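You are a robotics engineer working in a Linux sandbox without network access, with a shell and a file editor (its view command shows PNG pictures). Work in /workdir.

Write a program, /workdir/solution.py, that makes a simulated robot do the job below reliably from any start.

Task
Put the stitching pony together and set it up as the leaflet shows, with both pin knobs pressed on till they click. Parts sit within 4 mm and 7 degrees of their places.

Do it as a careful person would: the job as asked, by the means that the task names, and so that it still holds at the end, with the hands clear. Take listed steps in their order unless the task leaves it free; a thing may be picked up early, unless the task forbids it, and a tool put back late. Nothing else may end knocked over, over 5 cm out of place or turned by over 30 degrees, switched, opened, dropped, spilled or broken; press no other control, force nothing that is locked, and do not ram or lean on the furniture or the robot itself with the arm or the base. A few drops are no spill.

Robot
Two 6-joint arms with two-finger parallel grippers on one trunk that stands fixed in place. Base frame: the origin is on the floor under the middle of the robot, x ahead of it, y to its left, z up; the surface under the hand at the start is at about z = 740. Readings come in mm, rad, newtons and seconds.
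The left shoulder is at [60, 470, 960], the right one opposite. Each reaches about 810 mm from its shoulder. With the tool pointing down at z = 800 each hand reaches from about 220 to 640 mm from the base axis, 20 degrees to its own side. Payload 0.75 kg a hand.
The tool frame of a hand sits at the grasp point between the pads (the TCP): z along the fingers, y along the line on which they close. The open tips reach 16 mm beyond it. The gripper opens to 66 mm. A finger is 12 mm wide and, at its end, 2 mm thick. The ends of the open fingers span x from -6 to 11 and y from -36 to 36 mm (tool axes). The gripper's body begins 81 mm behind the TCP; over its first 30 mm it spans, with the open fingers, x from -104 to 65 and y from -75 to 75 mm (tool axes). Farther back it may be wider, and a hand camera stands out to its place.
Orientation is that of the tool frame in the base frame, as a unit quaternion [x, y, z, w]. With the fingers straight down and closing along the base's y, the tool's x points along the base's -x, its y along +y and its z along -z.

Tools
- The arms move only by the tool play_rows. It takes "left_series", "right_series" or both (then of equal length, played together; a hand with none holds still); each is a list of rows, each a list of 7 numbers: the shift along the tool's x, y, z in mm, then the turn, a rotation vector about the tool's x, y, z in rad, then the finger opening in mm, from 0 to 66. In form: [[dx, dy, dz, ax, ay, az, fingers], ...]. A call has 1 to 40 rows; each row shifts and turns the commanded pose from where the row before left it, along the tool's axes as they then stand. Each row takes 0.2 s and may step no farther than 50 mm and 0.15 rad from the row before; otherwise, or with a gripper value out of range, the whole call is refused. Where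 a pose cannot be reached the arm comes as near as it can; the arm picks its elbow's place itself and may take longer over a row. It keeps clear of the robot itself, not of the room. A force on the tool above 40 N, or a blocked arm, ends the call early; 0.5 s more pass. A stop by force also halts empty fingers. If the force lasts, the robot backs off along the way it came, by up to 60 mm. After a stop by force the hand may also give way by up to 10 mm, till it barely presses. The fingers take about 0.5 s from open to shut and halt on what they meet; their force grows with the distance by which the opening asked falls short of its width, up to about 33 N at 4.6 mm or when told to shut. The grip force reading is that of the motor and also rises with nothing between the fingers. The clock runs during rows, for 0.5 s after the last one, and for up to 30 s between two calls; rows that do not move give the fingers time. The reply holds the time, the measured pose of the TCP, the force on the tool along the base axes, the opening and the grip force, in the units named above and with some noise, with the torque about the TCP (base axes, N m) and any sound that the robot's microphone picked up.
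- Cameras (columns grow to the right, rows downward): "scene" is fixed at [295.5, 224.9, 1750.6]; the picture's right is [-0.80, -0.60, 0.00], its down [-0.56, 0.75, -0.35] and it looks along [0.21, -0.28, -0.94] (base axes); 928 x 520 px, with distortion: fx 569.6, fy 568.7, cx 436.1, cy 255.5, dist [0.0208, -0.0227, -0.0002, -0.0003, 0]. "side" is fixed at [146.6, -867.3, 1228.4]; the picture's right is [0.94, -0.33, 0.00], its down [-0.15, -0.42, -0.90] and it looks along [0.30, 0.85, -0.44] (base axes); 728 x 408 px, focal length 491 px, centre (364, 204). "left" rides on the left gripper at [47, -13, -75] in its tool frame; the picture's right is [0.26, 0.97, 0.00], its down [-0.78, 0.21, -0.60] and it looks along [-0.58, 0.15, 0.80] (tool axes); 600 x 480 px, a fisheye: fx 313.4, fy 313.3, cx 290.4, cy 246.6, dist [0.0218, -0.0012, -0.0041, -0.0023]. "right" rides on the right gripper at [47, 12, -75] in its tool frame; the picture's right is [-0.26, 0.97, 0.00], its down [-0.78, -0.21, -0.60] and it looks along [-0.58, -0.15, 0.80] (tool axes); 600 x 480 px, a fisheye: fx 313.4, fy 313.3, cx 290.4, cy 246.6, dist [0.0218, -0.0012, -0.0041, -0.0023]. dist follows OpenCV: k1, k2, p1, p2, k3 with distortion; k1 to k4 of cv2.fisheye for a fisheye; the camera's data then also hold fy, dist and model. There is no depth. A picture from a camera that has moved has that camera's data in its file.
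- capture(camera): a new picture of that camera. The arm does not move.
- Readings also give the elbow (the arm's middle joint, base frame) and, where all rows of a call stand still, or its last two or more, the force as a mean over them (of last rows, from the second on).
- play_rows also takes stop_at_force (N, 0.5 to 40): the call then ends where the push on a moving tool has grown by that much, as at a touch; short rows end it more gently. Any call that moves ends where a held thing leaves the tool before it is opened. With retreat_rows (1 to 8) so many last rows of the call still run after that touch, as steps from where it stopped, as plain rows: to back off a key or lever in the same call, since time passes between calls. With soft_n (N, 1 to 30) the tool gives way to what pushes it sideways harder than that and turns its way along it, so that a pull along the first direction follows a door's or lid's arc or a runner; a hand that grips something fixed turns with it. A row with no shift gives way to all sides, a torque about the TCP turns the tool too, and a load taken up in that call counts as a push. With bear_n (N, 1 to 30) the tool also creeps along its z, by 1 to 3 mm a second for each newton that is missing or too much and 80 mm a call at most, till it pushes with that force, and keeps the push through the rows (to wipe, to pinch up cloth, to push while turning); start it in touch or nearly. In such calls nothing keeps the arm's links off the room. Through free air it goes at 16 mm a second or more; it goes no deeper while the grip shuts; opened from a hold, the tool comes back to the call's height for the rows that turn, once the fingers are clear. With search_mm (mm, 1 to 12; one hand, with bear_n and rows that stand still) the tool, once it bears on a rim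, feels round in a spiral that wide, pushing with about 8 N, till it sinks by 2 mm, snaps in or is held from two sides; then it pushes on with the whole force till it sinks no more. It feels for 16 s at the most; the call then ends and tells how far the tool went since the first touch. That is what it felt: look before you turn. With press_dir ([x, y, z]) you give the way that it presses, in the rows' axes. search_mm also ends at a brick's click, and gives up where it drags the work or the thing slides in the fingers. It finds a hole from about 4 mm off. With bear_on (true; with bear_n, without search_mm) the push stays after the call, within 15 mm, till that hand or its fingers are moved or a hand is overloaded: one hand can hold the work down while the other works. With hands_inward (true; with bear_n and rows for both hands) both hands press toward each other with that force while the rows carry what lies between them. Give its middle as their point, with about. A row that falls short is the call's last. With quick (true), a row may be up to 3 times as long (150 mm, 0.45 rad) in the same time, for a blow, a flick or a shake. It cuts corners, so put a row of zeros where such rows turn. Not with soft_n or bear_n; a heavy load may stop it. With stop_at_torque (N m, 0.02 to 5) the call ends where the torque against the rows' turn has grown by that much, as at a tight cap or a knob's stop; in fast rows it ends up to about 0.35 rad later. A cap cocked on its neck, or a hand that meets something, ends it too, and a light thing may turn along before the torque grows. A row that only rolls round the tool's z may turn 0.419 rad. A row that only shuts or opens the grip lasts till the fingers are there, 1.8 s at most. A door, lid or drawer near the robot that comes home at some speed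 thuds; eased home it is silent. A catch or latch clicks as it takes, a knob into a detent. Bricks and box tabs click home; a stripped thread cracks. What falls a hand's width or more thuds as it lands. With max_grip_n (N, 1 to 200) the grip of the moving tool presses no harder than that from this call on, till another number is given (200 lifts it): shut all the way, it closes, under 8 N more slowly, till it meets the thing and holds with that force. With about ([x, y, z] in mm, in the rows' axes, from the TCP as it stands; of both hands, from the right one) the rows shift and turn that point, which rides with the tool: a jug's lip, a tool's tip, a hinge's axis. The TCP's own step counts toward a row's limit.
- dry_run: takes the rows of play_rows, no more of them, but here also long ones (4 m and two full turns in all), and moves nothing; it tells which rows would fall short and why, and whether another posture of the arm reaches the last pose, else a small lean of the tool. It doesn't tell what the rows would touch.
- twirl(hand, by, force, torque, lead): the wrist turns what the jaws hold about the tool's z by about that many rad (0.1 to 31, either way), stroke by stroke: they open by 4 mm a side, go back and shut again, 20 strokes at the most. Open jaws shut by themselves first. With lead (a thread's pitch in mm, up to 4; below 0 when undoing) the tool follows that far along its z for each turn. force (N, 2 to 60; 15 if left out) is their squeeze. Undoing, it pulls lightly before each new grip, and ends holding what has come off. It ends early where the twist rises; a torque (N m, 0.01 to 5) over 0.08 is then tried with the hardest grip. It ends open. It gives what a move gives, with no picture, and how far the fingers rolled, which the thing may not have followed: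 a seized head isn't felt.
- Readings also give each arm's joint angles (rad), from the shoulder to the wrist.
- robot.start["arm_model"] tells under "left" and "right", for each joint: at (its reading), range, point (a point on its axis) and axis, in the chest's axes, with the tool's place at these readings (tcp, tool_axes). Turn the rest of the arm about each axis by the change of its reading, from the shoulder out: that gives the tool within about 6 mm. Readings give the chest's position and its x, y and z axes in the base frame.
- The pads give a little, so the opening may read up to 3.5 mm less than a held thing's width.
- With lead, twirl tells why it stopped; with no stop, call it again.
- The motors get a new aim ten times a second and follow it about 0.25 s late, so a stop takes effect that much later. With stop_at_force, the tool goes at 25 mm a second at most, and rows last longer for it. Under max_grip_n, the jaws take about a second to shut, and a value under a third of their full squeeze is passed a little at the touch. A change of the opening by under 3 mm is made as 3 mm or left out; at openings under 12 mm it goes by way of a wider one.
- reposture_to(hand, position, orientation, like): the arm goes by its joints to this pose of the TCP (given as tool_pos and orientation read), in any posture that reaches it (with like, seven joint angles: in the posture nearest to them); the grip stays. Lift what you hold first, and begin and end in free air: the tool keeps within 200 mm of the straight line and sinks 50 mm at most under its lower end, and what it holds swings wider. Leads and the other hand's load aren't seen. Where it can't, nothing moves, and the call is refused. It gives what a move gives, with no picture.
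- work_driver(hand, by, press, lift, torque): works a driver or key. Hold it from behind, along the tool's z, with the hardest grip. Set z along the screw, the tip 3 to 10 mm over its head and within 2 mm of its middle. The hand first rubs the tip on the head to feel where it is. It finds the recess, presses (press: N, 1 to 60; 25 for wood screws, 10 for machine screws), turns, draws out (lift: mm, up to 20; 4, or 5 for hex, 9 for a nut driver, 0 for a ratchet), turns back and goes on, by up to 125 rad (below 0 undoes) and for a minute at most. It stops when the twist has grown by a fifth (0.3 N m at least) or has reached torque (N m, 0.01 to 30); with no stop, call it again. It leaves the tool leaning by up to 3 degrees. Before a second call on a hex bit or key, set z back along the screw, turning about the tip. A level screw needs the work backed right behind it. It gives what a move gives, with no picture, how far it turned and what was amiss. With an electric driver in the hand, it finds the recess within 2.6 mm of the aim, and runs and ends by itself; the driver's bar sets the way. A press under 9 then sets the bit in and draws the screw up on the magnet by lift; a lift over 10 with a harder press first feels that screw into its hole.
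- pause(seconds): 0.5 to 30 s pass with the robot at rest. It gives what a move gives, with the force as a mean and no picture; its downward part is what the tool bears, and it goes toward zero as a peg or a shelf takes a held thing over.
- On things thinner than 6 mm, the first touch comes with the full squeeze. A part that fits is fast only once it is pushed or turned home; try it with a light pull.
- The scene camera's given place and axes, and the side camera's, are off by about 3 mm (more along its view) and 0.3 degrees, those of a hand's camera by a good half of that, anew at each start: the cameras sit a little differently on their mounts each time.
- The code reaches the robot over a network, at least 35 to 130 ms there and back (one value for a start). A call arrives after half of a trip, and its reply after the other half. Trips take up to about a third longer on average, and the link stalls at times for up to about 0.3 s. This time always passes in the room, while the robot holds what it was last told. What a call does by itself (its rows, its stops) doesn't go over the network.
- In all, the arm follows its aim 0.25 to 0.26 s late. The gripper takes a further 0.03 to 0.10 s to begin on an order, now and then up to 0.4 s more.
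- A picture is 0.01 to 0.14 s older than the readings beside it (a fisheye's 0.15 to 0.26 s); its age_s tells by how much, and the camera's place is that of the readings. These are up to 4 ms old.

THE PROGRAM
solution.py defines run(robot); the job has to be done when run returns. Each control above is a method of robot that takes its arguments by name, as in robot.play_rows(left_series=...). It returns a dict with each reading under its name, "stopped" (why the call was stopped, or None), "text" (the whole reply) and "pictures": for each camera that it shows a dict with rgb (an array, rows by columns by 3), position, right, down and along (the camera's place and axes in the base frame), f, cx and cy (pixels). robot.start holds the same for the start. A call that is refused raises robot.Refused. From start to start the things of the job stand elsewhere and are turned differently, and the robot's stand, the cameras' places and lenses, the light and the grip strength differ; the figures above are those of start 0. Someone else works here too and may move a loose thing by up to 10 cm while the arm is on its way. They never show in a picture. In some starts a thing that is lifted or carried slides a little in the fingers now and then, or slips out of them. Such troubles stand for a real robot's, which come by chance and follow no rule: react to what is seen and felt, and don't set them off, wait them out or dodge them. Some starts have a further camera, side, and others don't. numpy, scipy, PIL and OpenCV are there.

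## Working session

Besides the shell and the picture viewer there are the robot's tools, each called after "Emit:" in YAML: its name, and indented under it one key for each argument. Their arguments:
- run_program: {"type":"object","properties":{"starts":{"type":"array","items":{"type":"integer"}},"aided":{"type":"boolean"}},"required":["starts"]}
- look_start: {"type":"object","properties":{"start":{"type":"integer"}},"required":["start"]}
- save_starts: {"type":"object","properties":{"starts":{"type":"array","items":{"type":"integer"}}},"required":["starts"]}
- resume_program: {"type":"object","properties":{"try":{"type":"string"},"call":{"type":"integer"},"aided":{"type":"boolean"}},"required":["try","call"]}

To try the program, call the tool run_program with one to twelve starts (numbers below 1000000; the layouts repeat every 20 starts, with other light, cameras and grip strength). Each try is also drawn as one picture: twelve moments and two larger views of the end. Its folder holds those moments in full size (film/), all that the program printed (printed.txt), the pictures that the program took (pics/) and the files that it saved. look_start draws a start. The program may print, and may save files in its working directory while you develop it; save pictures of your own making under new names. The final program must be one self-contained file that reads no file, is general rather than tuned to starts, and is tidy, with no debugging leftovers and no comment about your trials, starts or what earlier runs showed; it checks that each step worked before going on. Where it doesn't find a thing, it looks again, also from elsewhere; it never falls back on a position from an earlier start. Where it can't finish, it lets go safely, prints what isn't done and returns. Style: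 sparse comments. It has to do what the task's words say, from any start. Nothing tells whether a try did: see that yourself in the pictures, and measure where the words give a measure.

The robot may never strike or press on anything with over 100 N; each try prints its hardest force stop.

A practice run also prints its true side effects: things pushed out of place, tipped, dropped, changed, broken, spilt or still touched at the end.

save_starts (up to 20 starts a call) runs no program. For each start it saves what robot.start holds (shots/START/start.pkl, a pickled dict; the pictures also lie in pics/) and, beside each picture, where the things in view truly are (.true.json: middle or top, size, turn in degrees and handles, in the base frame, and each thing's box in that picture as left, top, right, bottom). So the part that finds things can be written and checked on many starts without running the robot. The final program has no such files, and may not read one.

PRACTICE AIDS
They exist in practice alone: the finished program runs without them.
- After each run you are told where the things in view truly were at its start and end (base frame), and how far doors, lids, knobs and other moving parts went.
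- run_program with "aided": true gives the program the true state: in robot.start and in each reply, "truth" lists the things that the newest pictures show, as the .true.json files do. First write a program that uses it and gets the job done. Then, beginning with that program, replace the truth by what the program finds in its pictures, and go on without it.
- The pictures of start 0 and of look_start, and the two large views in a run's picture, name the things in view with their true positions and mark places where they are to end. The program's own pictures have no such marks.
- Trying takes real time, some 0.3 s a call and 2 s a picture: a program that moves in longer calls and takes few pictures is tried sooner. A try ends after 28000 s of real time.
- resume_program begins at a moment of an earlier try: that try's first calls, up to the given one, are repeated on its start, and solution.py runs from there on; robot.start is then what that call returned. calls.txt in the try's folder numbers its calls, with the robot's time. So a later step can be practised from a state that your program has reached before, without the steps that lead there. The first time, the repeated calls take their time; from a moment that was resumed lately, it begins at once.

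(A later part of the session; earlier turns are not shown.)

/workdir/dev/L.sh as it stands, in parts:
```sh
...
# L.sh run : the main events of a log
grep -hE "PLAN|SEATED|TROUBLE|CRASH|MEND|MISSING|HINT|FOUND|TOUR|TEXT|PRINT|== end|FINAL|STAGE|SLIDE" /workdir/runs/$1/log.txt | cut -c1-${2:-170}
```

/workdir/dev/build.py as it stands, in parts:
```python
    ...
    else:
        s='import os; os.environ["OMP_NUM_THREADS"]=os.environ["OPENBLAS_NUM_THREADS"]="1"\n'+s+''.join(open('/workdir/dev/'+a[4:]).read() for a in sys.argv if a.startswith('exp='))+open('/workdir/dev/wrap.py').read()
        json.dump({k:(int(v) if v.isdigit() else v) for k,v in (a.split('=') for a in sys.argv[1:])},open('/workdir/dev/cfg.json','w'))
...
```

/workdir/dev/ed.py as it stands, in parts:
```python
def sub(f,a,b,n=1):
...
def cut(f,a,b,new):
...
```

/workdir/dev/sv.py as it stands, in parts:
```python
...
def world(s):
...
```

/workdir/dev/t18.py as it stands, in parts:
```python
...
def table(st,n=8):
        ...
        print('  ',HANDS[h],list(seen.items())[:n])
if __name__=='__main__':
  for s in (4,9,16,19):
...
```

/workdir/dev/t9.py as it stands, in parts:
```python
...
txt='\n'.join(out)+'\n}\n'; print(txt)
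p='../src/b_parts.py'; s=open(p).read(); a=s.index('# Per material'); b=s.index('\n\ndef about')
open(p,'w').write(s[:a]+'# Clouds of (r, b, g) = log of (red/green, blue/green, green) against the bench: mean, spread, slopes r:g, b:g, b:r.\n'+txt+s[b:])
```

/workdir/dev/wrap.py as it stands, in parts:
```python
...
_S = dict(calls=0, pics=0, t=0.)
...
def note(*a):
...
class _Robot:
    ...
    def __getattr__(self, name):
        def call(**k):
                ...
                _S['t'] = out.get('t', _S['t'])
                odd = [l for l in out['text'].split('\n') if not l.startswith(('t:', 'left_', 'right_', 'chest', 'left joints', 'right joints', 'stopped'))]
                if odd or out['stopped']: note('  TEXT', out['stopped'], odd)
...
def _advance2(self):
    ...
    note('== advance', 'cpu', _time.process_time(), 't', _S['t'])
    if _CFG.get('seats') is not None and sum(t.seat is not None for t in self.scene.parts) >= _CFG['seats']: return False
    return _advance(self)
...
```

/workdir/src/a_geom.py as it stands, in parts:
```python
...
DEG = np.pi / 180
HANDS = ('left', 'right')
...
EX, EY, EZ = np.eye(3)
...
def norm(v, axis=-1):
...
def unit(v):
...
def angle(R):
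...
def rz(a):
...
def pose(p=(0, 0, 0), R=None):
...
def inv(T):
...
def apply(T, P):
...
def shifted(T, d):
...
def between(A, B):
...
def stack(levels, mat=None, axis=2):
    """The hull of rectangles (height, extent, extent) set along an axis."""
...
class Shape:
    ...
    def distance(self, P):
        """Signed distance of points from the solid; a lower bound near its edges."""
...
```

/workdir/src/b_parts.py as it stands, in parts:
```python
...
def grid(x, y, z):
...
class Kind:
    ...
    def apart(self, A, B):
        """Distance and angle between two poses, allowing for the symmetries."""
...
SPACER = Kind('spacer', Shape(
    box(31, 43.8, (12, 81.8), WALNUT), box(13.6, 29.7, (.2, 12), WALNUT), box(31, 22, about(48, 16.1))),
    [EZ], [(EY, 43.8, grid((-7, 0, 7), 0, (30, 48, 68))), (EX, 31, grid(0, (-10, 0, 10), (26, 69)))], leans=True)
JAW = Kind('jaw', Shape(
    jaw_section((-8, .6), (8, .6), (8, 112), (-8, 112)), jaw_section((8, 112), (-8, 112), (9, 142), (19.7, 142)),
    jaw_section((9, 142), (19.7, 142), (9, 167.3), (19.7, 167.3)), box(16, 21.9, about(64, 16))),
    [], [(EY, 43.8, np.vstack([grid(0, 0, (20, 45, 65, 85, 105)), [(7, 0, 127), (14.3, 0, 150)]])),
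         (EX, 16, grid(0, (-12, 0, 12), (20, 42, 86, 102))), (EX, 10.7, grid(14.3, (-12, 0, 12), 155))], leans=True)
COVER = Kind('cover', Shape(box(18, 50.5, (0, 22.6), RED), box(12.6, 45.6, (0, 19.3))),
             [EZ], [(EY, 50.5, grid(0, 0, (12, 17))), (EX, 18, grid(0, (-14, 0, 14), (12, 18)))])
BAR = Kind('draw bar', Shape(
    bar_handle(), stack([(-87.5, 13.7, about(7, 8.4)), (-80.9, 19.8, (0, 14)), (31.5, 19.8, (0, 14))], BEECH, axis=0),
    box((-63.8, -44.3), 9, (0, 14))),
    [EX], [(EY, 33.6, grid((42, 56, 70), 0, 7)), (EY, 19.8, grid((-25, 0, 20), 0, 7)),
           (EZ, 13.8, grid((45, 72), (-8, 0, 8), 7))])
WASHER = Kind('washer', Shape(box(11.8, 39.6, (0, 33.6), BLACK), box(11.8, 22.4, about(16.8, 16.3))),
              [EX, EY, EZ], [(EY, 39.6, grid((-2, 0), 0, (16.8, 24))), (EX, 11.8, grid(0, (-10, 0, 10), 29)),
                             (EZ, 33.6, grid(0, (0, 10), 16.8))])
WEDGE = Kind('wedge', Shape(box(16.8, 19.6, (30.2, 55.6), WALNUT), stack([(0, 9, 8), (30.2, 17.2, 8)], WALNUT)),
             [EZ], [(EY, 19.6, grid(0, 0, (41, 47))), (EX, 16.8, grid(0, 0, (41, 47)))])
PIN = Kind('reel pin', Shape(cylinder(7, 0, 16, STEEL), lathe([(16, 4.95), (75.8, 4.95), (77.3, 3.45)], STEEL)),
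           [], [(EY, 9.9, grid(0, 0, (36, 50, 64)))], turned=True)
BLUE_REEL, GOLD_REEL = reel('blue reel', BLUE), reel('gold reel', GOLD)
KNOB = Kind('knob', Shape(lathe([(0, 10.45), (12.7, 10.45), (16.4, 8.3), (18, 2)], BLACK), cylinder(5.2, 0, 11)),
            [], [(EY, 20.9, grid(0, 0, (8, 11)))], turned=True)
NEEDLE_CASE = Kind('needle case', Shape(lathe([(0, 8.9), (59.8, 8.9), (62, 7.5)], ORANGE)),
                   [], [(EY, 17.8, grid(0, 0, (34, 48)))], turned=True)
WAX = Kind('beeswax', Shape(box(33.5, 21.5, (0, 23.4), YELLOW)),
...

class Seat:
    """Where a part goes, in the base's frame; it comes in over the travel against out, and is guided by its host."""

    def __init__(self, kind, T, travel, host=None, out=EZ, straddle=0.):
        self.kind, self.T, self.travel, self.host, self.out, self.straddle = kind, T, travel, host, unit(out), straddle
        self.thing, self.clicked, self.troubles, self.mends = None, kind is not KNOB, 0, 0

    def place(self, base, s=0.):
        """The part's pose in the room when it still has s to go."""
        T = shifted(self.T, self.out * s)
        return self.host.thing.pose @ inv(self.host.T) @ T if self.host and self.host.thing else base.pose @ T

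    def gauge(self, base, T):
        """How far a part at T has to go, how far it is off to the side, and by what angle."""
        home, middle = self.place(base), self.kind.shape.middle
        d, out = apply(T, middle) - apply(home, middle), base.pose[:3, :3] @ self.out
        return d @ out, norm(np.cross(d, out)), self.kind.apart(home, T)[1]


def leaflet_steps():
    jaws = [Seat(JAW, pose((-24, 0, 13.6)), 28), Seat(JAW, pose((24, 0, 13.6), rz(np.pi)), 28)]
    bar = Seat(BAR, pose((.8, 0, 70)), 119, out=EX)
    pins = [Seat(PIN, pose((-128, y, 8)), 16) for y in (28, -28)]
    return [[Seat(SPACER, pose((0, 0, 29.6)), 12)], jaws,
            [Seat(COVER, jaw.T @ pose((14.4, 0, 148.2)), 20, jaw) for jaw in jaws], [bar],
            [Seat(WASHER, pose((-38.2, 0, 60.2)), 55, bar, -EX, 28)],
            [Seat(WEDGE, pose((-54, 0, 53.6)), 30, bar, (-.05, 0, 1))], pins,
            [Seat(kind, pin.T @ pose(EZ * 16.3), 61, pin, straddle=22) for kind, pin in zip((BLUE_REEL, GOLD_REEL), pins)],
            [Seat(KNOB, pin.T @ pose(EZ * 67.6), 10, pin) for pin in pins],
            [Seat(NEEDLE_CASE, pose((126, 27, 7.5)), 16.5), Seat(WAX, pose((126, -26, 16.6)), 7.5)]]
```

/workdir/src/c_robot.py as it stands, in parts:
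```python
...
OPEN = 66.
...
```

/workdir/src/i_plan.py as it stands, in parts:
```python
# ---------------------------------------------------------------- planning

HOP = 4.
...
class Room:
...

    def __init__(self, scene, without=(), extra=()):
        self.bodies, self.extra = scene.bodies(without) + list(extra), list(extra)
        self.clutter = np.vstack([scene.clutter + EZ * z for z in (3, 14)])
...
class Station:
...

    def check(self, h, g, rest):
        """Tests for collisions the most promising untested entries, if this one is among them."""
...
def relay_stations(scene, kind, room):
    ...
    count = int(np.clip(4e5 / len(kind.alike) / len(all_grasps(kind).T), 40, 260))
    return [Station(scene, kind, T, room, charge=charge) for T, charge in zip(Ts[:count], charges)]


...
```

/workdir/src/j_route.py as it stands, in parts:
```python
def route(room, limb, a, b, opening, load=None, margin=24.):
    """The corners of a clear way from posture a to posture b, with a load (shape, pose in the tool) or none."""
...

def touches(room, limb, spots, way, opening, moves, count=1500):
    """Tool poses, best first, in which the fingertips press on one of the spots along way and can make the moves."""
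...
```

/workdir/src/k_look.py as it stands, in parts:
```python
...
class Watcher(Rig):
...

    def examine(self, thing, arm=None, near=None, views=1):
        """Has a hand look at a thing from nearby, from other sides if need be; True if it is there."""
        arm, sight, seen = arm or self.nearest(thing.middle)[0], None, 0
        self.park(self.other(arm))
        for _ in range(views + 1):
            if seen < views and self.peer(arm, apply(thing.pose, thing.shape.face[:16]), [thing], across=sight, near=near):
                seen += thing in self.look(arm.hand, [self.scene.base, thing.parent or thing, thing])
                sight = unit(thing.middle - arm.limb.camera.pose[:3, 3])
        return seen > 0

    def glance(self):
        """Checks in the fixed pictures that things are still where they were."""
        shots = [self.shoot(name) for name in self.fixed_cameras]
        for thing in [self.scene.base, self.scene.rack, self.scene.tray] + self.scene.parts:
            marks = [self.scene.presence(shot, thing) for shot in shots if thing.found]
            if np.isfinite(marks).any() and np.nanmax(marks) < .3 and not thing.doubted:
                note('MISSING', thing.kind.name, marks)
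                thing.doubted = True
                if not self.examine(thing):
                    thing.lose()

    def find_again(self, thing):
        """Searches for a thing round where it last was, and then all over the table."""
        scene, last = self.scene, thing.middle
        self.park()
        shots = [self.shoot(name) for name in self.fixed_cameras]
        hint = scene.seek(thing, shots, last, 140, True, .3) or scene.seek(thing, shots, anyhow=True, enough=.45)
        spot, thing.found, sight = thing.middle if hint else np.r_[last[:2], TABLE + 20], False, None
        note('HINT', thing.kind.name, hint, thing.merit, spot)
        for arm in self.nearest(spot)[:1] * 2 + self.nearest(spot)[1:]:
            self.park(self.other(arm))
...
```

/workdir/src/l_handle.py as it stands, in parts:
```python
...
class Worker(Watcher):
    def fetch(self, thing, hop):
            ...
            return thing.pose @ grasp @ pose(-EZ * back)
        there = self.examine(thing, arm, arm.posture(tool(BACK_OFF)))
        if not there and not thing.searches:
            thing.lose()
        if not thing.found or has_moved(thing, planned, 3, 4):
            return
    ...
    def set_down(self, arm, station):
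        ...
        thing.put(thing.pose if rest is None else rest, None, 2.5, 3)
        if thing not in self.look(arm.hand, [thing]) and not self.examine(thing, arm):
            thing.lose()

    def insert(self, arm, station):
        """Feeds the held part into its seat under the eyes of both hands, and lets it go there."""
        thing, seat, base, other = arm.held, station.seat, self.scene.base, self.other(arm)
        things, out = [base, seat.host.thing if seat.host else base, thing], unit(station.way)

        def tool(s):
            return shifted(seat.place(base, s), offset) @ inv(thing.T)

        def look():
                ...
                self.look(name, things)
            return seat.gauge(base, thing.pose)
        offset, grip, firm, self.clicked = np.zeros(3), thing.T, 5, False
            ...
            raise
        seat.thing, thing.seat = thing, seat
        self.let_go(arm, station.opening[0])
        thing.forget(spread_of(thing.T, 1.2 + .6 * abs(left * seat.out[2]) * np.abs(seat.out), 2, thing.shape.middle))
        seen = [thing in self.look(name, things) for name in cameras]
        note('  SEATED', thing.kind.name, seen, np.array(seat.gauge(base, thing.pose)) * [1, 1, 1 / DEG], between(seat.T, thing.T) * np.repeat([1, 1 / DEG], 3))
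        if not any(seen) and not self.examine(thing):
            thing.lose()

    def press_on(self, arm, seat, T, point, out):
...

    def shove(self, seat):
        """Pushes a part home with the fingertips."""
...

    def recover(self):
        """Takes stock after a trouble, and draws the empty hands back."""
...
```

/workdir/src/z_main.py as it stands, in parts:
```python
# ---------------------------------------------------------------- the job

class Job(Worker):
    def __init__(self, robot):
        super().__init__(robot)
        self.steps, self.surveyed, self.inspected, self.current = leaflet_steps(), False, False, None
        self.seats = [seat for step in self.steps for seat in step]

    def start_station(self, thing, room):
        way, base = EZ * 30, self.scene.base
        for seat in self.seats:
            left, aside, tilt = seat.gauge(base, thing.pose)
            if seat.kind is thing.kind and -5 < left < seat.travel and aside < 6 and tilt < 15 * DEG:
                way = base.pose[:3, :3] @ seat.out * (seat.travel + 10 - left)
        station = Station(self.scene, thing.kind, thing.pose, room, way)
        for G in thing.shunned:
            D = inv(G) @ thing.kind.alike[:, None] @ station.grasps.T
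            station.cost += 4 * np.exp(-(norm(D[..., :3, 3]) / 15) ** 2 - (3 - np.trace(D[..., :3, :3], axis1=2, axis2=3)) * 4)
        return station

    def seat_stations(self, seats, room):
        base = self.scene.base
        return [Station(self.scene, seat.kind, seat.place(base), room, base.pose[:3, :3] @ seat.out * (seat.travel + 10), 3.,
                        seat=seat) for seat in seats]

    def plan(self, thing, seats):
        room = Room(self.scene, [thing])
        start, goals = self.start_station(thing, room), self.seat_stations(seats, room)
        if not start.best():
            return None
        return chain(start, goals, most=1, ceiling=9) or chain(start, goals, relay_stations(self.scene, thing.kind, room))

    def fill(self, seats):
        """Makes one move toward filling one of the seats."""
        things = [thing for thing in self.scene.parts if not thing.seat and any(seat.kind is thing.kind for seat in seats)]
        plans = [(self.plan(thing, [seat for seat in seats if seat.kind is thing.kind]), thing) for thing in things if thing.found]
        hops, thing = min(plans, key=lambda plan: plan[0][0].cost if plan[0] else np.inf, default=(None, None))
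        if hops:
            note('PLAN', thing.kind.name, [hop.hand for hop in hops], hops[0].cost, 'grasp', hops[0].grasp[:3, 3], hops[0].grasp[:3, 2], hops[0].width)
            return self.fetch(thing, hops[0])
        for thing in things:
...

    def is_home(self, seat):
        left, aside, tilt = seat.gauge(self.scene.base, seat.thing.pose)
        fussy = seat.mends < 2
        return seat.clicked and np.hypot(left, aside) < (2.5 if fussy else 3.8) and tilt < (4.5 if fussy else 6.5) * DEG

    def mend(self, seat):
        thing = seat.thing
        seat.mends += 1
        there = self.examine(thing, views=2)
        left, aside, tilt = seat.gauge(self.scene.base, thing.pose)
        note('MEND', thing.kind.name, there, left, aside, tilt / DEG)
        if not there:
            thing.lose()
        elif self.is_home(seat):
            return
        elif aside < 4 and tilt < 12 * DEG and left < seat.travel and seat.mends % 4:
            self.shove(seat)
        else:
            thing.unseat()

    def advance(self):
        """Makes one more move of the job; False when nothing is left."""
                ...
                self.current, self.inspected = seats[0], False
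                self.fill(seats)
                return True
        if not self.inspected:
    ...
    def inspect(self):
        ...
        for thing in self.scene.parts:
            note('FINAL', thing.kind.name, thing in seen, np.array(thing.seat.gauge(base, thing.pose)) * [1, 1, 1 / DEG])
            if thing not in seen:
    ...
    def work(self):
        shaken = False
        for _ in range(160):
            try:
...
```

```bash
cd /workdir/dev && python3 - <<'EOF'
from ed import *
cut('b_parts.py','class Seat:',None,'''class Seat:
    """Where a part goes in its holder; it comes in over the travel against out, and is guided by its host."""

    def __init__(self, holder, kind, T, travel, host=None, out=EZ, straddle=0., shorts=()):
        self.holder, self.kind, self.T, self.travel, self.host, self.out = holder, kind, T, travel, host, unit(out)
        self.straddle, self.shorts = straddle, shorts
        self.thing, self.clicked, self.troubles, self.mends = None, kind is not KNOB, 0, 0

    @property
    def outward(self):
        return self.holder.pose[:3, :3] @ self.out

    @property
    def guide(self):
        return self.host.thing if self.host and self.host.thing else self.holder

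    def place(self, s=0.):
        """The part's pose in the room when it still has s to go."""
        T = shifted(self.T, self.out * s)
        return self.guide.pose @ (T if self.guide is self.holder else inv(self.host.T) @ T)

    def gauge(self, T):
        """How far a part at T has to go, how far it is off to the side, and by what angle."""
        d = apply(T, self.kind.shape.middle) - apply(self.place(), self.kind.shape.middle)
        return d @ self.outward, norm(np.cross(d, self.outward)), self.kind.apart(self.place(), T)[1]


def leaflet_steps(base):
    seat = functools.partial(Seat, base)
    jaws = [seat(JAW, pose((-24, 0, 13.6)), 28), seat(JAW, pose((24, 0, 13.6), rz(np.pi)), 28)]
    bar = seat(BAR, pose((.8, 0, 70)), 119, out=EX, shorts=(20, 45, 70))
    pins = [seat(PIN, pose((-128, y, 8)), 16) for y in (28, -28)]
    return [[seat(SPACER, pose((0, 0, 29.6)), 12)], jaws,
            [seat(COVER, jaw.T @ pose((14.4, 0, 148.2)), 20, jaw) for jaw in jaws], [bar],
            [seat(WASHER, pose((-38.2, 0, 60.2)), 55, bar, -EX, 31, (15, 30))],
            [seat(WEDGE, pose((-54, 0, 53.6)), 30, bar, (-.05, 0, 1))], pins,
            [seat(kind, pin.T @ pose(EZ * 16.3), 61, pin, straddle=22) for kind, pin in zip((BLUE_REEL, GOLD_REEL), pins)],
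            [seat(KNOB, pin.T @ pose(EZ * 67.6), 10, pin) for pin in pins],
            [seat(NEEDLE_CASE, pose((126, 27, 7.5)), 16.5), seat(WAX, pose((126, -26, 16.6)), 7.5)]]


def rack_seats(rack):
    return [Seat(rack, JAW, pose((x, 0, 6.4), rz(a * DEG)), 17) for x in (0, 78) for a in (90, -90)]
''')
sub('b_parts.py',"[(EY, 50.5, grid(0, 0, (12, 17))),","[(EY, 50.5, np.vstack([grid(0, 0, 12), grid((-4, 0, 4), 0, 17)])),")

cut('j_route.py','def touches(',None,'''def touches(thing, room, limb, spots, way, opening, moves, count=2500):
    """The best tool pose, and its cost, in which the fingertips press on a spot of a thing and can make the moves."""
    R = Rotation.from_quat(RNG.normal(size=(count * 8, 4))).as_matrix()
    R = R[(R[:, :, 2] @ way > .15) & (R[:, 2, 2] < .1)][:count]
    if opening:
        y = unit(np.cross(way, np.cross(R[:, :, 1], way)))
        x = unit(np.cross(y, R[:, :, 2]))
        R = np.stack([x, y, np.cross(x, y)], -1)
    spots = spots[RNG.integers(len(spots), size=len(R))]
    Ts = poses(spots - (R @ tip_corner(way @ R)[:, :, None])[..., 0], R)
    for aside in (np.eye(3) - np.outer(way, way)) * 2.8:
        for a, b in itertools.product((1, -1), repeat=2):
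            P = spots + a * aside + b * Ts[:, :3, 1] * opening / 2 + 3 * way
            on = thing.shape.distance(apply(inv(thing.pose), P)) < 0
            Ts, spots = Ts[on], spots[on]
    Q = np.array([limb.posture(move @ Ts) for move in moves])
    cost = strain(Q, -.005).max(0) + 1.5 * (1 - Ts[:, :3, 2] @ way) ** 2 + 2 * norm(Q[0] - Q[-1])
    order = np.argsort(cost)[:np.isfinite(cost).sum()][:150]
    if not len(order):
        return None, np.inf
    raised = pose(-5 * way) @ Ts[order]
    gap = np.min([room.arm_gap(limb, q[order], opening, 8) for q in Q] + [
        gaps(shape, Us, thing.shape, thing.pose, 8) * 3 - 4 for shape, Us in finger_poses(raised, opening) + [(PALM, raised)]], 0)
    cost = np.where(gap > 1, cost[order] + (8 - gap) ** 2 / 14, np.inf)
    return Ts[order[cost.argmin()]], cost.min()


def tip_corner(way):
    """The point of the fingertips that leads in a direction given in the tool's axes."""
    return TIP + EX * 5.15 * np.clip(10 * way[..., :1], -1, 1)


def shifts(thing, room, lengths, turns):
    """Motions over the table, as steps for nudge in the room's axes about its middle, that keep a thing clear."""
    steps = grid(lengths, np.arange(12) * np.pi / 6, np.array(turns) * DEG)
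    steps = np.unique(np.c_[steps[:, :1] * spin(2, steps[:, 1])[:, :2, 0], steps[:, 2]].round(6) + 0., axis=0)
    raised = shifted(thing.pose, EZ * 6)
    need = min(room.gap(thing.shape, raised[None], 5)[0], 5) - 1
    for t in (.2, .4, .6, .8, 1):
        steps = steps[room.gap(thing.shape, planar(steps * t, thing.middle) @ raised, 5) > need + (4 - need) * (t > .9)]
    return steps


def planar(steps, centre):
    """Shifts (x, y) with turns about the upright through a centre."""
    R = spin(2, steps[..., 2])
    return poses(centre + steps * [1, 1, 0] - R @ centre, R)
''')
sub('j_route.py','"""Motions over the table, as steps for nudge in the room\'s axes about its middle, that keep a thing clear."""','"""Steps over the table, as (x, y, turn), along which a thing keeps clear of the others."""')
sub('j_route.py','def route(room','# ---------------------------------------------------------------- ways, viewpoints and touches\n\ndef route(room')

sub('i_plan.py','''    def __init__(self, scene, without=(), extra=()):
        self.bodies, self.extra = scene.bodies(without) + list(extra), list(extra)''','''    def __init__(self, scene, without=(), extra=(), filled=()):
        self.extra = list(extra)
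        self.bodies = scene.bodies(without) + self.extra + [(seat.kind.shape, seat.place()) for seat in filled]''')
sub('i_plan.py','''    def check(self, h, g, rest):''','''    def price(self):
        best = self.best()
        return self.cost[best[0], :, best[1]].min() + self.grasps.cost[best[1]] if best else np.inf

    def check(self, h, g, rest):''')
sub('i_plan.py','''    return [Station(scene, kind, T, room, charge=charge) for T, charge in zip(Ts[:count], charges)]
''','''    slots = [seat for seat in rack_seats(scene.rack) if seat.kind is kind and scene.rack.found]
    beside = [(shape, T) for shape, T in room.bodies if shape is not RACK.shape]
    slots = [seat for seat in slots if all(gaps(kind.shape, seat.place()[None], *body, 12)[0] > 10 for body in beside)]
    return [Station(scene, kind, T, room, charge=charge) for T, charge in zip(Ts[:count], charges)] + [
        seat_station(scene, seat, room, charge=3 + abs(seat.T[0, 3]) / 50) for seat in slots]


def seat_station(scene, seat, room, short=0., charge=0.):
    return Station(scene, seat.kind, seat.place(short), room, seat.outward * (seat.travel + 10 - short), 3., charge, seat, short)
''')

cut('k_look.py','    def examine(','    def find_again(','''    def examine(self, thing, arm=None, near=None, views=1):
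        """Has a hand look at a thing from nearby, from other sides if need be; None if that shows nothing sure."""
        arm, sight, seen, marks = arm or self.nearest(thing.middle)[0], None, 0, []
        self.park(self.other(arm))
        for _ in range(views + 1):
            if seen < views and self.peer(arm, apply(thing.pose, thing.shape.face[:16]), [thing], across=sight, near=near):
                shot = self.shoot(arm.hand)
                seen += thing in self.look(arm.hand, [self.scene.base, thing.parent or thing, thing], shot)
                marks.append(self.scene.presence(shot, thing))
                sight = unit(thing.middle - shot.pose[:3, 3])
        return True if seen else False if np.isfinite(marks).any() and np.nanmax(marks) < .4 else None

    def confirm(self, thing, arm=None, **wishes):
        """Examines a thing, and gives it up for lost if it isn't seen; one in its seat only if it is clearly gone."""
        there = self.examine(thing, arm, **wishes)
        if there is False or not (there or thing.seat or thing.searches):
            thing.lose()
        return thing.found

    def glance(self):
        """Checks in the fixed pictures that things are still where they were."""
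        shots = [self.shoot(name) for name in self.fixed_cameras]
        for thing in [self.scene.base, self.scene.rack, self.scene.tray] + self.scene.parts:
            marks = [self.scene.presence(shot, thing) for shot in shots if thing.found]
            if np.isfinite(marks).any() and np.nanmax(marks) < .3 and not thing.doubted:
                note('MISSING', thing.kind.name, marks)
                thing.doubted = True
                self.confirm(thing)

''')

s=open('/workdir/src/l_handle.py').read()
sub('l_handle.py','''        there = self.examine(thing, arm, arm.posture(tool(BACK_OFF)))
        if not there and not thing.searches:
            thing.lose()
        if not thing.found or has_moved(thing, planned, 3, 4):''','''        if not self.confirm(thing, arm, near=arm.posture(tool(BACK_OFF))) or has_moved(thing, planned, 3, 4):''')
sub('l_handle.py','''        if thing not in self.look(arm.hand, [thing]) and not self.examine(thing, arm):
            thing.lose()
''','''        if thing not in self.look(arm.hand, [thing]):
            self.confirm(thing, arm)
''')
sub('l_handle.py','''        thing, seat, base, other = arm.held, station.seat, self.scene.base, self.other(arm)
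        things, out = [base, seat.host.thing if seat.host else base, thing], unit(station.way)
''','''        thing, seat, other = arm.held, station.seat, self.other(arm)
        things, out = [seat.holder, seat.guide, thing], seat.outward
''')
sub('l_handle.py','seat.place(base, s)','seat.place(s)')
sub('l_handle.py','seat.gauge(base, thing.pose)','seat.gauge(thing.pose)',0)
sub('l_handle.py','''        seat.thing, thing.seat = thing, seat
        self.let_go(arm, station.opening[0])
        thing.forget(spread_of(thing.T, 1.2 + .6 * abs(left * seat.out[2]) * np.abs(seat.out), 2, thing.shape.middle))''','''        if seat.holder is self.scene.base:
            seat.thing, thing.seat = thing, seat
        self.let_go(arm, station.opening[0])
        thing.forget(spread_of(thing.T, 1.2 + .6 * abs(left * seat.out[2]) * np.abs(seat.out), 2, thing.shape.middle))''')
sub('l_handle.py','''        if not any(seen) and not self.examine(thing):
            thing.lose()
''','''        if not any(seen):
            self.confirm(thing)
''')
cut('l_handle.py','    def shove(','    def recover(','''    def touch(self, arm, thing, T, way, opening):
        """Brings the fingertips to just short of a thing; gives the pose in which they meet it, and their point."""
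        touch, point = inv(thing.pose) @ T, tip_corner(way @ T[:3, :3])
        self.park(self.other(arm))
        arm.opening, self.clicked = opening, False
        self.reach(arm, shifted(T, -16 * way))
        self.look(arm.hand, [self.scene.base, thing])
        T = thing.pose @ touch
        arm.settle(shifted(T, -5 * way), point, 1., way)
        return T, point

    def shove(self, seat):
        """Pushes a part home with the fingertips."""
        thing, out = seat.thing, seat.outward
        left, room = max(seat.gauge(thing.pose)[0], 0), Room(self.scene, [thing])
        moves = [pose(out * 16), pose(), pose(-out * left)]
        T, cost, arm = min(((*touches(thing, room, arm.limb, foremost(thing, out)[None], -out, seat.straddle, moves), arm)
                            for arm in self.arms.values()), key=lambda option: option[1])
        if np.isinf(cost):
            raise Trouble('no way to push the %s home' % thing.kind.name)
        note('  SHOVE', arm.hand, left, cost, T[:3, 2])
        T, point = self.touch(arm, thing, T, -out, seat.straddle)

        def tool(s):
            return shifted(T, out * (s - left))
        self.feed(arm, tool, point, out, np.r_[np.arange(left, 0, -7), -2, -5, -9], 5 + 7 * out[2])
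        if not seat.clicked:
            self.press_on(arm, seat, tool(0), point, out)
        went = np.clip(-arm.miss(T, point) @ out, 0, left)
        thing.T = shifted(thing.T, -seat.out * went)
        thing.loosen(spread_of(thing.T, 1 + 2 * np.abs(seat.out), 1.5, thing.shape.middle))
        arm.glide(tool(left - went + 20), still=1)
        self.look(arm.hand, [self.scene.base, thing])

    def slide(self, arm, thing, T, opening, step):
        """Bears on a thing with both fingertips and draws it over the table."""
        T, point = self.touch(arm, thing, T, -EZ, opening)
        self.feed(arm, lambda s: shifted(T, EZ * s), point, EZ, [-3, -7], 4)
        start, centre, count = thing.pose, thing.middle, int(norm(step * [1, 1, 100]) / 12) + 1
        for move in planar(np.outer(np.arange(1, count + 1) / count, step), centre):
            arm.glide(shifted(move @ T, -7 * EZ), 4)
            note('  slide', arm.miss(move @ T, point), arm.force)
        arm.glide(shifted(arm.tool, EZ * 30), still=1)
        thing.put(move @ start, None, 6, 6)
        thing.searches, thing.shunned = 0, []
        if thing not in self.look(arm.hand, [self.scene.base, thing]):
            self.confirm(thing, arm)
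        note('  SLID', thing.found, between(move @ start, thing.pose) * np.repeat([1, 1 / DEG], 3))

''')

cut('z_main.py','# ------','    def is_home(','''# ---------------------------------------------------------------- the job

class Job(Worker):
    def __init__(self, robot):
        super().__init__(robot)
        self.steps, self.surveyed, self.inspected, self.current = leaflet_steps(self.scene.base), False, False, None
        self.seats, self.vetted = [seat for step in self.steps for seat in step], {}

    def loose(self):
        return [thing for thing in self.scene.parts if thing.found and not thing.seat]

    def lying_on(self, thing):
        lifts = poses(np.outer([0, 6, 14, 28], EZ), np.tile(np.eye(3), (4, 1, 1))) @ thing.pose
        clear = {other: gaps(thing.shape, lifts, other.shape, other.pose, 1) for other in self.loose() if other is not thing}
        return [other for other, gap in clear.items() if gap.min() < min(gap[0], 0) - 2]

    def start_station(self, thing, room):
        way = EZ * 30
        for seat in self.seats:
            left, aside, tilt = seat.gauge(thing.pose)
            if seat.kind is thing.kind and -5 < left < seat.travel and aside < 6 and tilt < 15 * DEG:
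                way = seat.outward * (seat.travel + 10 - left)
        station = Station(self.scene, thing.kind, thing.pose, room, way)
        for G in thing.shunned:
            D = inv(G) @ thing.kind.alike[:, None] @ station.grasps.T
            station.cost += 4 * np.exp(-(norm(D[..., :3, 3]) / 15) ** 2 - (3 - np.trace(D[..., :3, :3], axis1=2, axis2=3)) * 4)
        return station

    def seat_stations(self, kind, room):
        return [seat_station(self.scene, seat, room, short, short and 3 + short / 15)
                for seat in self.seats if seat.kind is kind and not seat.thing for short in (0, *seat.shorts)]

    def future(self, thing, siblings=False, cleared=True):
        """The room as it will be when a thing's turn comes."""
        turn = next(k for k, step in enumerate(self.steps) if any(seat.kind is thing.kind for seat in step))
        filled = [seat for step in self.steps[:turn] for seat in step if not seat.thing]
        gone = [other for other in self.loose() if cleared and any(seat.kind is other.kind for seat in filled)]
        return Room(self.scene, [thing] + gone, filled=filled + self.steps[turn] * (siblings and len(self.steps[turn]) > 1))

    def plan(self, thing, direct=True):
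        """Hops that take a thing to a seat; if not direct, the first ends where it can wait for its turn."""
        start = self.start_station(thing, Room(self.scene, [thing]))
        goals = self.seat_stations(thing.kind, self.future(thing))
        if self.lying_on(thing) or not start.best():
            return None
        hops, relays = direct and chain(start, goals, most=1, ceiling=9), []
        for _ in range(3):
            if not hops or hops[0].cost > 25:
                relays += relay_stations(self.scene, thing.kind, self.future(thing, not direct, False))
                hops = chain(start, goals, relays, direct=direct)
        return hops

    def fill(self, seats):
        """Makes one move toward filling one of the seats."""
        things = [thing for thing in self.scene.parts if not thing.seat and any(seat.kind is thing.kind for seat in seats)]
        plans = [(self.plan(thing), thing) for thing in things if thing.found]
        hops, thing = min(plans, key=lambda plan: plan[0][0].cost if plan[0] else np.inf, default=(None, None))
        if hops:
            note('PLAN', thing.kind.name, [hop.hand for hop in hops], hops[0].cost, 'grasp', hops[0].grasp[:3, 3], hops[0].grasp[:3, 2], hops[0].width, hops[-1].end.short)
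            return self.fetch(thing, hops[0])
        for thing in things:
            if not thing.found:
                return self.find_again(thing)
        if not any(self.free(thing) for thing in things):
            raise Trouble('no way to place the %s' % things[0].kind.name)

    def prepare(self):
        """Makes one move toward bringing out a part that the pony would get in the way of; False if none needs it."""
        for thing in self.loose():
            if thing in self.vetted and not has_moved(thing, self.vetted[thing], 10, 15):
                continue
            later = self.start_station(thing, self.future(thing, True)).price()
            if later > 6:
                now = self.start_station(thing, Room(self.scene, [thing])).price()
                note('  VET', thing.kind.name, thing.middle, now, later)
                if (np.isinf(later) or now < later - 2) and self.stage(thing):
                    return True
            self.vetted[thing] = thing.T
        return False

    def stage(self, thing, depth=2):
        """Makes one move toward putting a thing where it can wait for its turn; False if there is none."""
        hops = self.plan(thing, direct=False)
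        if not hops:
            return depth > 0 and self.free(thing, depth - 1)
        note('STAGE', thing.kind.name, [hop.hand for hop in hops], hops[0].cost, hops[0].end.T[:3, 3])
        self.fetch(thing, hops[0])
        return True

    def free(self, thing, depth=1):
        """Makes one move toward a thing becoming fit to be picked up; False if there is none."""
        if self.lying_on(thing):
            return any(self.stage(other, depth) for other in self.lying_on(thing))
        near = [other for other in self.loose() if other is not thing and norm(other.middle - thing.middle) < 260]
        if self.start_station(thing, Room(self.scene, [thing] + near)).price() < 9:
            prices = [self.start_station(thing, Room(self.scene, [thing, other])).price() for other in near]
            near = [near[k] for k in np.lexsort(([norm(other.middle - thing.middle) for other in near], prices))]
            if any(self.stage(other, 0) for other in near[:2]):
                return True
        return self.draw_near(thing)

    def draw_near(self, thing):
        """Slides a thing to where it is easier to pick up; False if it can't."""
        arm, room, shape = self.nearest(thing.middle)[0], Room(self.scene, [thing]), thing.shape
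        if not self.confirm(thing, arm):
            return True
        tops = apply(thing.pose, shape.face[shape.face_normal @ thing.pose[2, :3] > .9])
        opening = np.clip(norm(tops - tops.mean(0)).max() * 1.1, 0, 44) if len(tops) else 0
        steps = shifts(thing, room, (0, 20, 40, 65), (-40, -20, 0, 20, 40))

        def remoteness(step):
            tools = (planar(step, thing.middle) @ thing.pose @ thing.kind.alike[:4])[:, None] @ all_grasps(thing.kind).T[::3]
            return -min(slack(arm.limb.posture(tools[tools[..., 2, 2] < -.6])).max(), .2) * 30 + norm(step * [1, 1, 60]) / 60
        marks = np.array([remoteness(step) for step in steps])
        steps = steps[np.argsort(marks)[:24]]
        marks = np.sort(marks)[:24] + [min(Station(self.scene, thing.kind, T, room).price(), 10) / 2
                                       for T in planar(steps, thing.middle) @ thing.pose]
        for step in steps[np.argsort(marks)] if len(tops) else ():
            moves = [pose(EZ * 16), *planar(np.outer([0, .5, 1], step), thing.middle)]
            T, cost = touches(thing, room, arm.limb, tops, -EZ, opening, moves)
            if np.isfinite(cost) and norm(step):
                note('SLIDE', thing.kind.name, thing.middle, step * [1, 1, 1 / DEG], cost, T[:3, 2], opening)
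                self.slide(arm, thing, T, opening, step)
                return True
        return False

''')
cut('z_main.py','    def is_home(','    def advance(','''    def is_home(self, seat):
        left, aside, tilt = seat.gauge(seat.thing.pose)
        fussy = seat.mends < 2
        return seat.clicked and np.hypot(left, aside) < (2.5 if fussy else 3.8) and tilt < (4.5 if fussy else 6.5) * DEG

    def mend(self, seat):
        thing = seat.thing
        seat.mends += 1
        if seat.mends > 12:
            raise Trouble('the %s does not sit right' % thing.kind.name)
        if self.confirm(thing, views=2) and not self.is_home(seat):
            left, aside, tilt = seat.gauge(thing.pose)
            note('MEND', thing.kind.name, left, aside, tilt / DEG)
            if aside < 4 and tilt < 12 * DEG and left < seat.travel and seat.mends % 4 or seat.kind is KNOB and seat.clicked:
                self.shove(seat)
            else:
                thing.unseat()

''')
sub('z_main.py','''                self.fill(seats)
''','''                if not self.prepare():
                    self.fill(seats)
''')
sub('z_main.py',"thing.seat.gauge(base, thing.pose)","thing.seat.gauge(thing.pose)")
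sub('z_main.py',"range(160)","range(240)")
sub('/workdir/dev/L.sh','STAGE|SLIDE','STAGE|SLID|SHOVE|VET|DRAG')
sub('/workdir/dev/wrap.py',"('t:', 'left_', 'right_', 'chest', 'left joints', 'right joints', 'stopped')","('t:', 'left_', 'right_', 'chest', 'left joints', 'right joints', 'stopped')")
sub('/workdir/dev/wrap.py',"    if _CFG.get('seats')","    if _S['calls'] > _CFG.get('calls', 3000): return False\n    if _CFG.get('seats')")
EOF
cat > t13.py <<'EOF'
"""offline dry executive: t13.py S..."""
from sv import *
import sys
class Dry(Job):
    def __init__(self,s):
        self.scene=W=world(s); W.things=W.things[:21]; self.steps=leaflet_steps(W.base); self.seats=[x for st in self.steps for x in st]
        self.vetted={}; self.out=[]; self.surveyed=self.inspected=True; self.arms={h:Arm(self,h) for h in HANDS}
        for h,l in W.limbs.items(): l.read(PARK[h],OPEN)
    def glance(self): pass
    def inspect(self): pass
    def confirm(self,thing,*a,**k): return True
    def fetch(self,th,hop):
        st=hop.end; th.put(st.T); th.T=st.T; final=st.seat and st.seat.holder is self.scene.base
        if final: th.seat,st.seat.thing=st.seat,th
        self.out.append(th.kind.name[:3]+hop.hand[0].upper()+(f'{hop.cost-HOP:.0f}' if final else 'k' if st.seat else '~')+(f's{st.short}' if st.short else ''))
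    def shove(self,seat):
        th,out=seat.thing,seat.outward; left=seat.gauge(th.pose)[0]; room=Room(self.scene,[th])
        c=min(touches(th,room,a.limb,foremost(th,out)[None],-out,seat.straddle,[pose(out*16),pose(),pose(-out*left)])[1] for a in self.arms.values())
        self.out.append(f'shove{c:.0f}'); th.T=seat.place()
    def slide(self,arm,th,T,opening,step):
        th.put(planar(step,th.middle)@th.pose); self.out.append(f'SLIDE({th.kind.name} {(step*[1,1,57.3]).round()})')
    def drag(self,arm,T,step):
        b=self.scene.base; b.put(planar(step,b.middle)@b.pose); self.out.append(f'DRAG({(step*[1,1,57.3]).round()})')
    def dry(self):
        for _ in range(70):
            try:
                if not self.advance(): break
            except Trouble as e:
                self.out.append(f'FAIL({e})'); seat=self.current; th=[p for p in self.scene.parts if not p.seat and p.kind is seat.kind][0]
                th.put(seat.place()); th.seat,seat.thing=seat,th
if __name__=='__main__':
  for s in map(int,sys.argv[1:]):
    job=Dry(s); t=time.time(); job.dry(); print(s,round(time.time()-t),' '.join(job.out),flush=True)
EOF
(python3 t13.py 0 1 2 3 4 5 6 7 8 9 > /tmp/a.txt 2>&1 &  python3 t13.py 10 11 12 13 14 15 16 17 18 19 > /tmp/b.txt 2>&1; wait); cat /tmp/a.txt /tmp/b.txt
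```

```text
Traceback (most recent call last):
  File "/workdir/dev/t13.py", line 33, in <module>
    job=Dry(s); t=time.time(); job.dry(); print(s,round(time.time()-t),' '.join(job.out),flush=True)
                               ~~~~~~~^^
  File "/workdir/dev/t13.py", line 27, in dry
    if not self.advance(): break
           ~~~~~~~~~~~~^^
  File "/workdir/dev/wrap.py", line 50, in _advance2
    if _S['calls'] > _CFG.get('calls', 3000): return False
                     ^^^^
NameError: name '_CFG' is not defined
Traceback (most recent call last):
  File "/workdir/dev/t13.py", line 33, in <module>
    job=Dry(s); t=time.time(); job.dry(); print(s,round(time.time()-t),' '.join(job.out),flush=True)
                               ~~~~~~~^^
  File "/workdir/dev/t13.py", line 27, in dry
    if not self.advance(): break
           ~~~~~~~~~~~~^^
  File "/workdir/dev/wrap.py", line 50, in _advance2
    if _S['calls'] > _CFG.get('calls', 3000): return False
                     ^^^^
NameError: name '_CFG' is not defined
```

```bash
cd /workdir/dev && echo "Job.advance = _advance" >> P.py && (python3 t13.py 0 1 2 3 4 5 6 7 8 9 > /tmp/a.txt 2>&1 &  python3 t13.py 10 11 12 13 14 15 16 17 18 19 > /tmp/b.txt 2>&1; wait); cat /tmp/a.txt /tmp/b.txt
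```

```text
Traceback (most recent call last):
  File "/workdir/dev/t13.py", line 27, in dry
    if not self.advance(): break
           ~~~~~~~~~~~~^^
  File "/workdir/src/z_main.py", line 162, in advance
    self.mend(seat)
    ~~~~~~~~~^^^^^^
  File "/workdir/src/z_main.py", line 136, in mend
    raise Trouble('the %s does not sit right' % thing.kind.name)
P.Trouble: the knob does not sit right

During handling of the above exception, another exception occurred:

Traceback (most recent call last):
  File "/workdir/dev/t13.py", line 33, in <module>
    job=Dry(s); t=time.time(); job.dry(); print(s,round(time.time()-t),' '.join(job.out),flush=True)
                               ~~~~~~~^^
  File "/workdir/dev/t13.py", line 29, in dry
    self.out.append(f'FAIL({e})'); seat=self.current; th=[p for p in self.scene.parts if not p.seat and p.kind is seat.kind][0]
                                                         ~~~~~~~~~~~~~~~~~~~~~~~~~~~~~~~~~~~~~~~~~~~~~~~~~~~~~~~~~~~~~~~~~~~^^^
IndexError: list index out of range
10 193 SLIDE(jaw [-20.00  35.00 -40.00]) spaL0 jawL4 SLIDE(jaw [10.00 17.00  0.00]) SLIDE(jaw [-10.00 -17.00   0.00]) SLIDE(jaw [-10.00 -17.00   0.00]) SLIDE(jaw [17.00 10.00  0.00]) SLIDE(jaw [-17.00 -10.00   0.00]) SLIDE(jaw [10.00 17.00  0.00]) SLIDE(jaw [-10.00 -17.00   0.00]) SLIDE(jaw [10.00 17.00  0.00]) SLIDE(jaw [-10.00 -17.00   0.00]) SLIDE(jaw [10.00 17.00  0.00]) SLIDE(jaw [-10.00 -17.00   0.00]) SLIDE(jaw [17.00 10.00  0.00]) SLIDE(jaw [-17.00 -10.00   0.00]) SLIDE(jaw [10.00 17.00  0.00]) SLIDE(jaw [-10.00 -17.00   0.00]) SLIDE(jaw [10.00 17.00  0.00]) SLIDE(jaw [-10.00 -17.00   0.00]) SLIDE(jaw [10.00 17.00  0.00]) SLIDE(jaw [-10.00 -17.00   0.00]) SLIDE(jaw [10.00 17.00  0.00]) SLIDE(jaw [-10.00 -17.00   0.00]) SLIDE(jaw [10.00 17.00  0.00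]) SLIDE(jaw [-10.00 -17.00   0.00]) SLIDE(jaw [10.00 17.00  0.00]) SLIDE(jaw [-10.00 -17.00   0.00]) SLIDE(jaw [10.00 17.00  0.00]) SLIDE(jaw [10.00 17.00  0.00]) SLIDE(jaw [-10.00 -17.00   0.00]) SLIDE(jaw [-10.00 -17.00   0.00]) SLIDE(jaw [10.00 17.00  0.00]) SLIDE(jaw [-10.00 -17.00   0.00]) SLIDE(jaw [10.00 17.00  0.00]) SLIDE(jaw [10.00 17.00  0.00]) SLIDE(jaw [-10.00 -17.00   0.00]) SLIDE(jaw [-10.00 -17.00   0.00]) SLIDE(jaw [10.00 17.00  0.00]) SLIDE(jaw [-10.00 -17.00   0.00]) SLIDE(jaw [10.00 17.00  0.00]) SLIDE(jaw [-10.00 -17.00   0.00]) SLIDE(jaw [10.00 17.00  0.00]) SLIDE(jaw [-10.00 -17.00   0.00]) SLIDE(jaw [10.00 17.00  0.00]) SLIDE(jaw [-10.00 -17.00   0.00]) SLIDE(jaw [10.00 17.00  0.00]) SLIDE(jaw [-10.00 -17.00   0.00]) SLIDE(jaw [10.00 17.00  0.00]) SLIDE(jaw [-10.00 -17.00   0.00]) SLIDE(jaw [10.00 17.00  0.00]) SLIDE(jaw [-10.00 -17.00   0.00]) SLIDE(jaw [10.00 17.00  0.00]) SLIDE(jaw [-10.00 -17.00   0.00]) SLIDE(jaw [10.00 17.00  0.00]) SLIDE(jaw [-10.00 -17.00   0.00]) SLIDE(jaw [10.00 17.00  0.00]) SLIDE(jaw [-10.00 -17.00   0.00]) SLIDE(jaw [10.00 17.00  0.00]) SLIDE(jaw [-10.00 -17.00   0.00]) SLIDE(jaw [10.00 17.00  0.00]) SLIDE(jaw [10.00 17.00  0.00]) SLIDE(jaw [-10.00 -17.00   0.00]) SLIDE(jaw [-10.00 -17.00   0.00]) SLIDE(jaw [10.00 17.00  0.00]) SLIDE(jaw [-10.00 -17.00   0.00]) SLIDE(jaw [10.00 17.00  0.00]) SLIDE(jaw [-10.00 -17.00   0.00]) SLIDE(jaw [17.00 10.00  0.00]) SLIDE(jaw [-17.00 -10.00   0.00])
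Traceback (most recent call last):
  File "/workdir/dev/t13.py", line 27, in dry
    if not self.advance(): break
           ~~~~~~~~~~~~^^
  File "/workdir/src/z_main.py", line 162, in advance
    self.mend(seat)
    ~~~~~~~~~^^^^^^
  File "/workdir/src/z_main.py", line 136, in mend
    raise Trouble('the %s does not sit right' % thing.kind.name)
P.Trouble: the knob does not sit right

During handling of the above exception, another exception occurred:

Traceback (most recent call last):
  File "/workdir/dev/t13.py", line 33, in <module>
    job=Dry(s); t=time.time(); job.dry(); print(s,round(time.time()-t),' '.join(job.out),flush=True)
                               ~~~~~~~^^
  File "/workdir/dev/t13.py", line 29, in dry
    self.out.append(f'FAIL({e})'); seat=self.current; th=[p for p in self.scene.parts if not p.seat and p.kind is seat.kind][0]
                                                         ~~~~~~~~~~~~~~~~~~~~~~~~~~~~~~~~~~~~~~~~~~~~~~~~~~~~~~~~~~~~~~~~~~~^^^
IndexError: list index out of range
```

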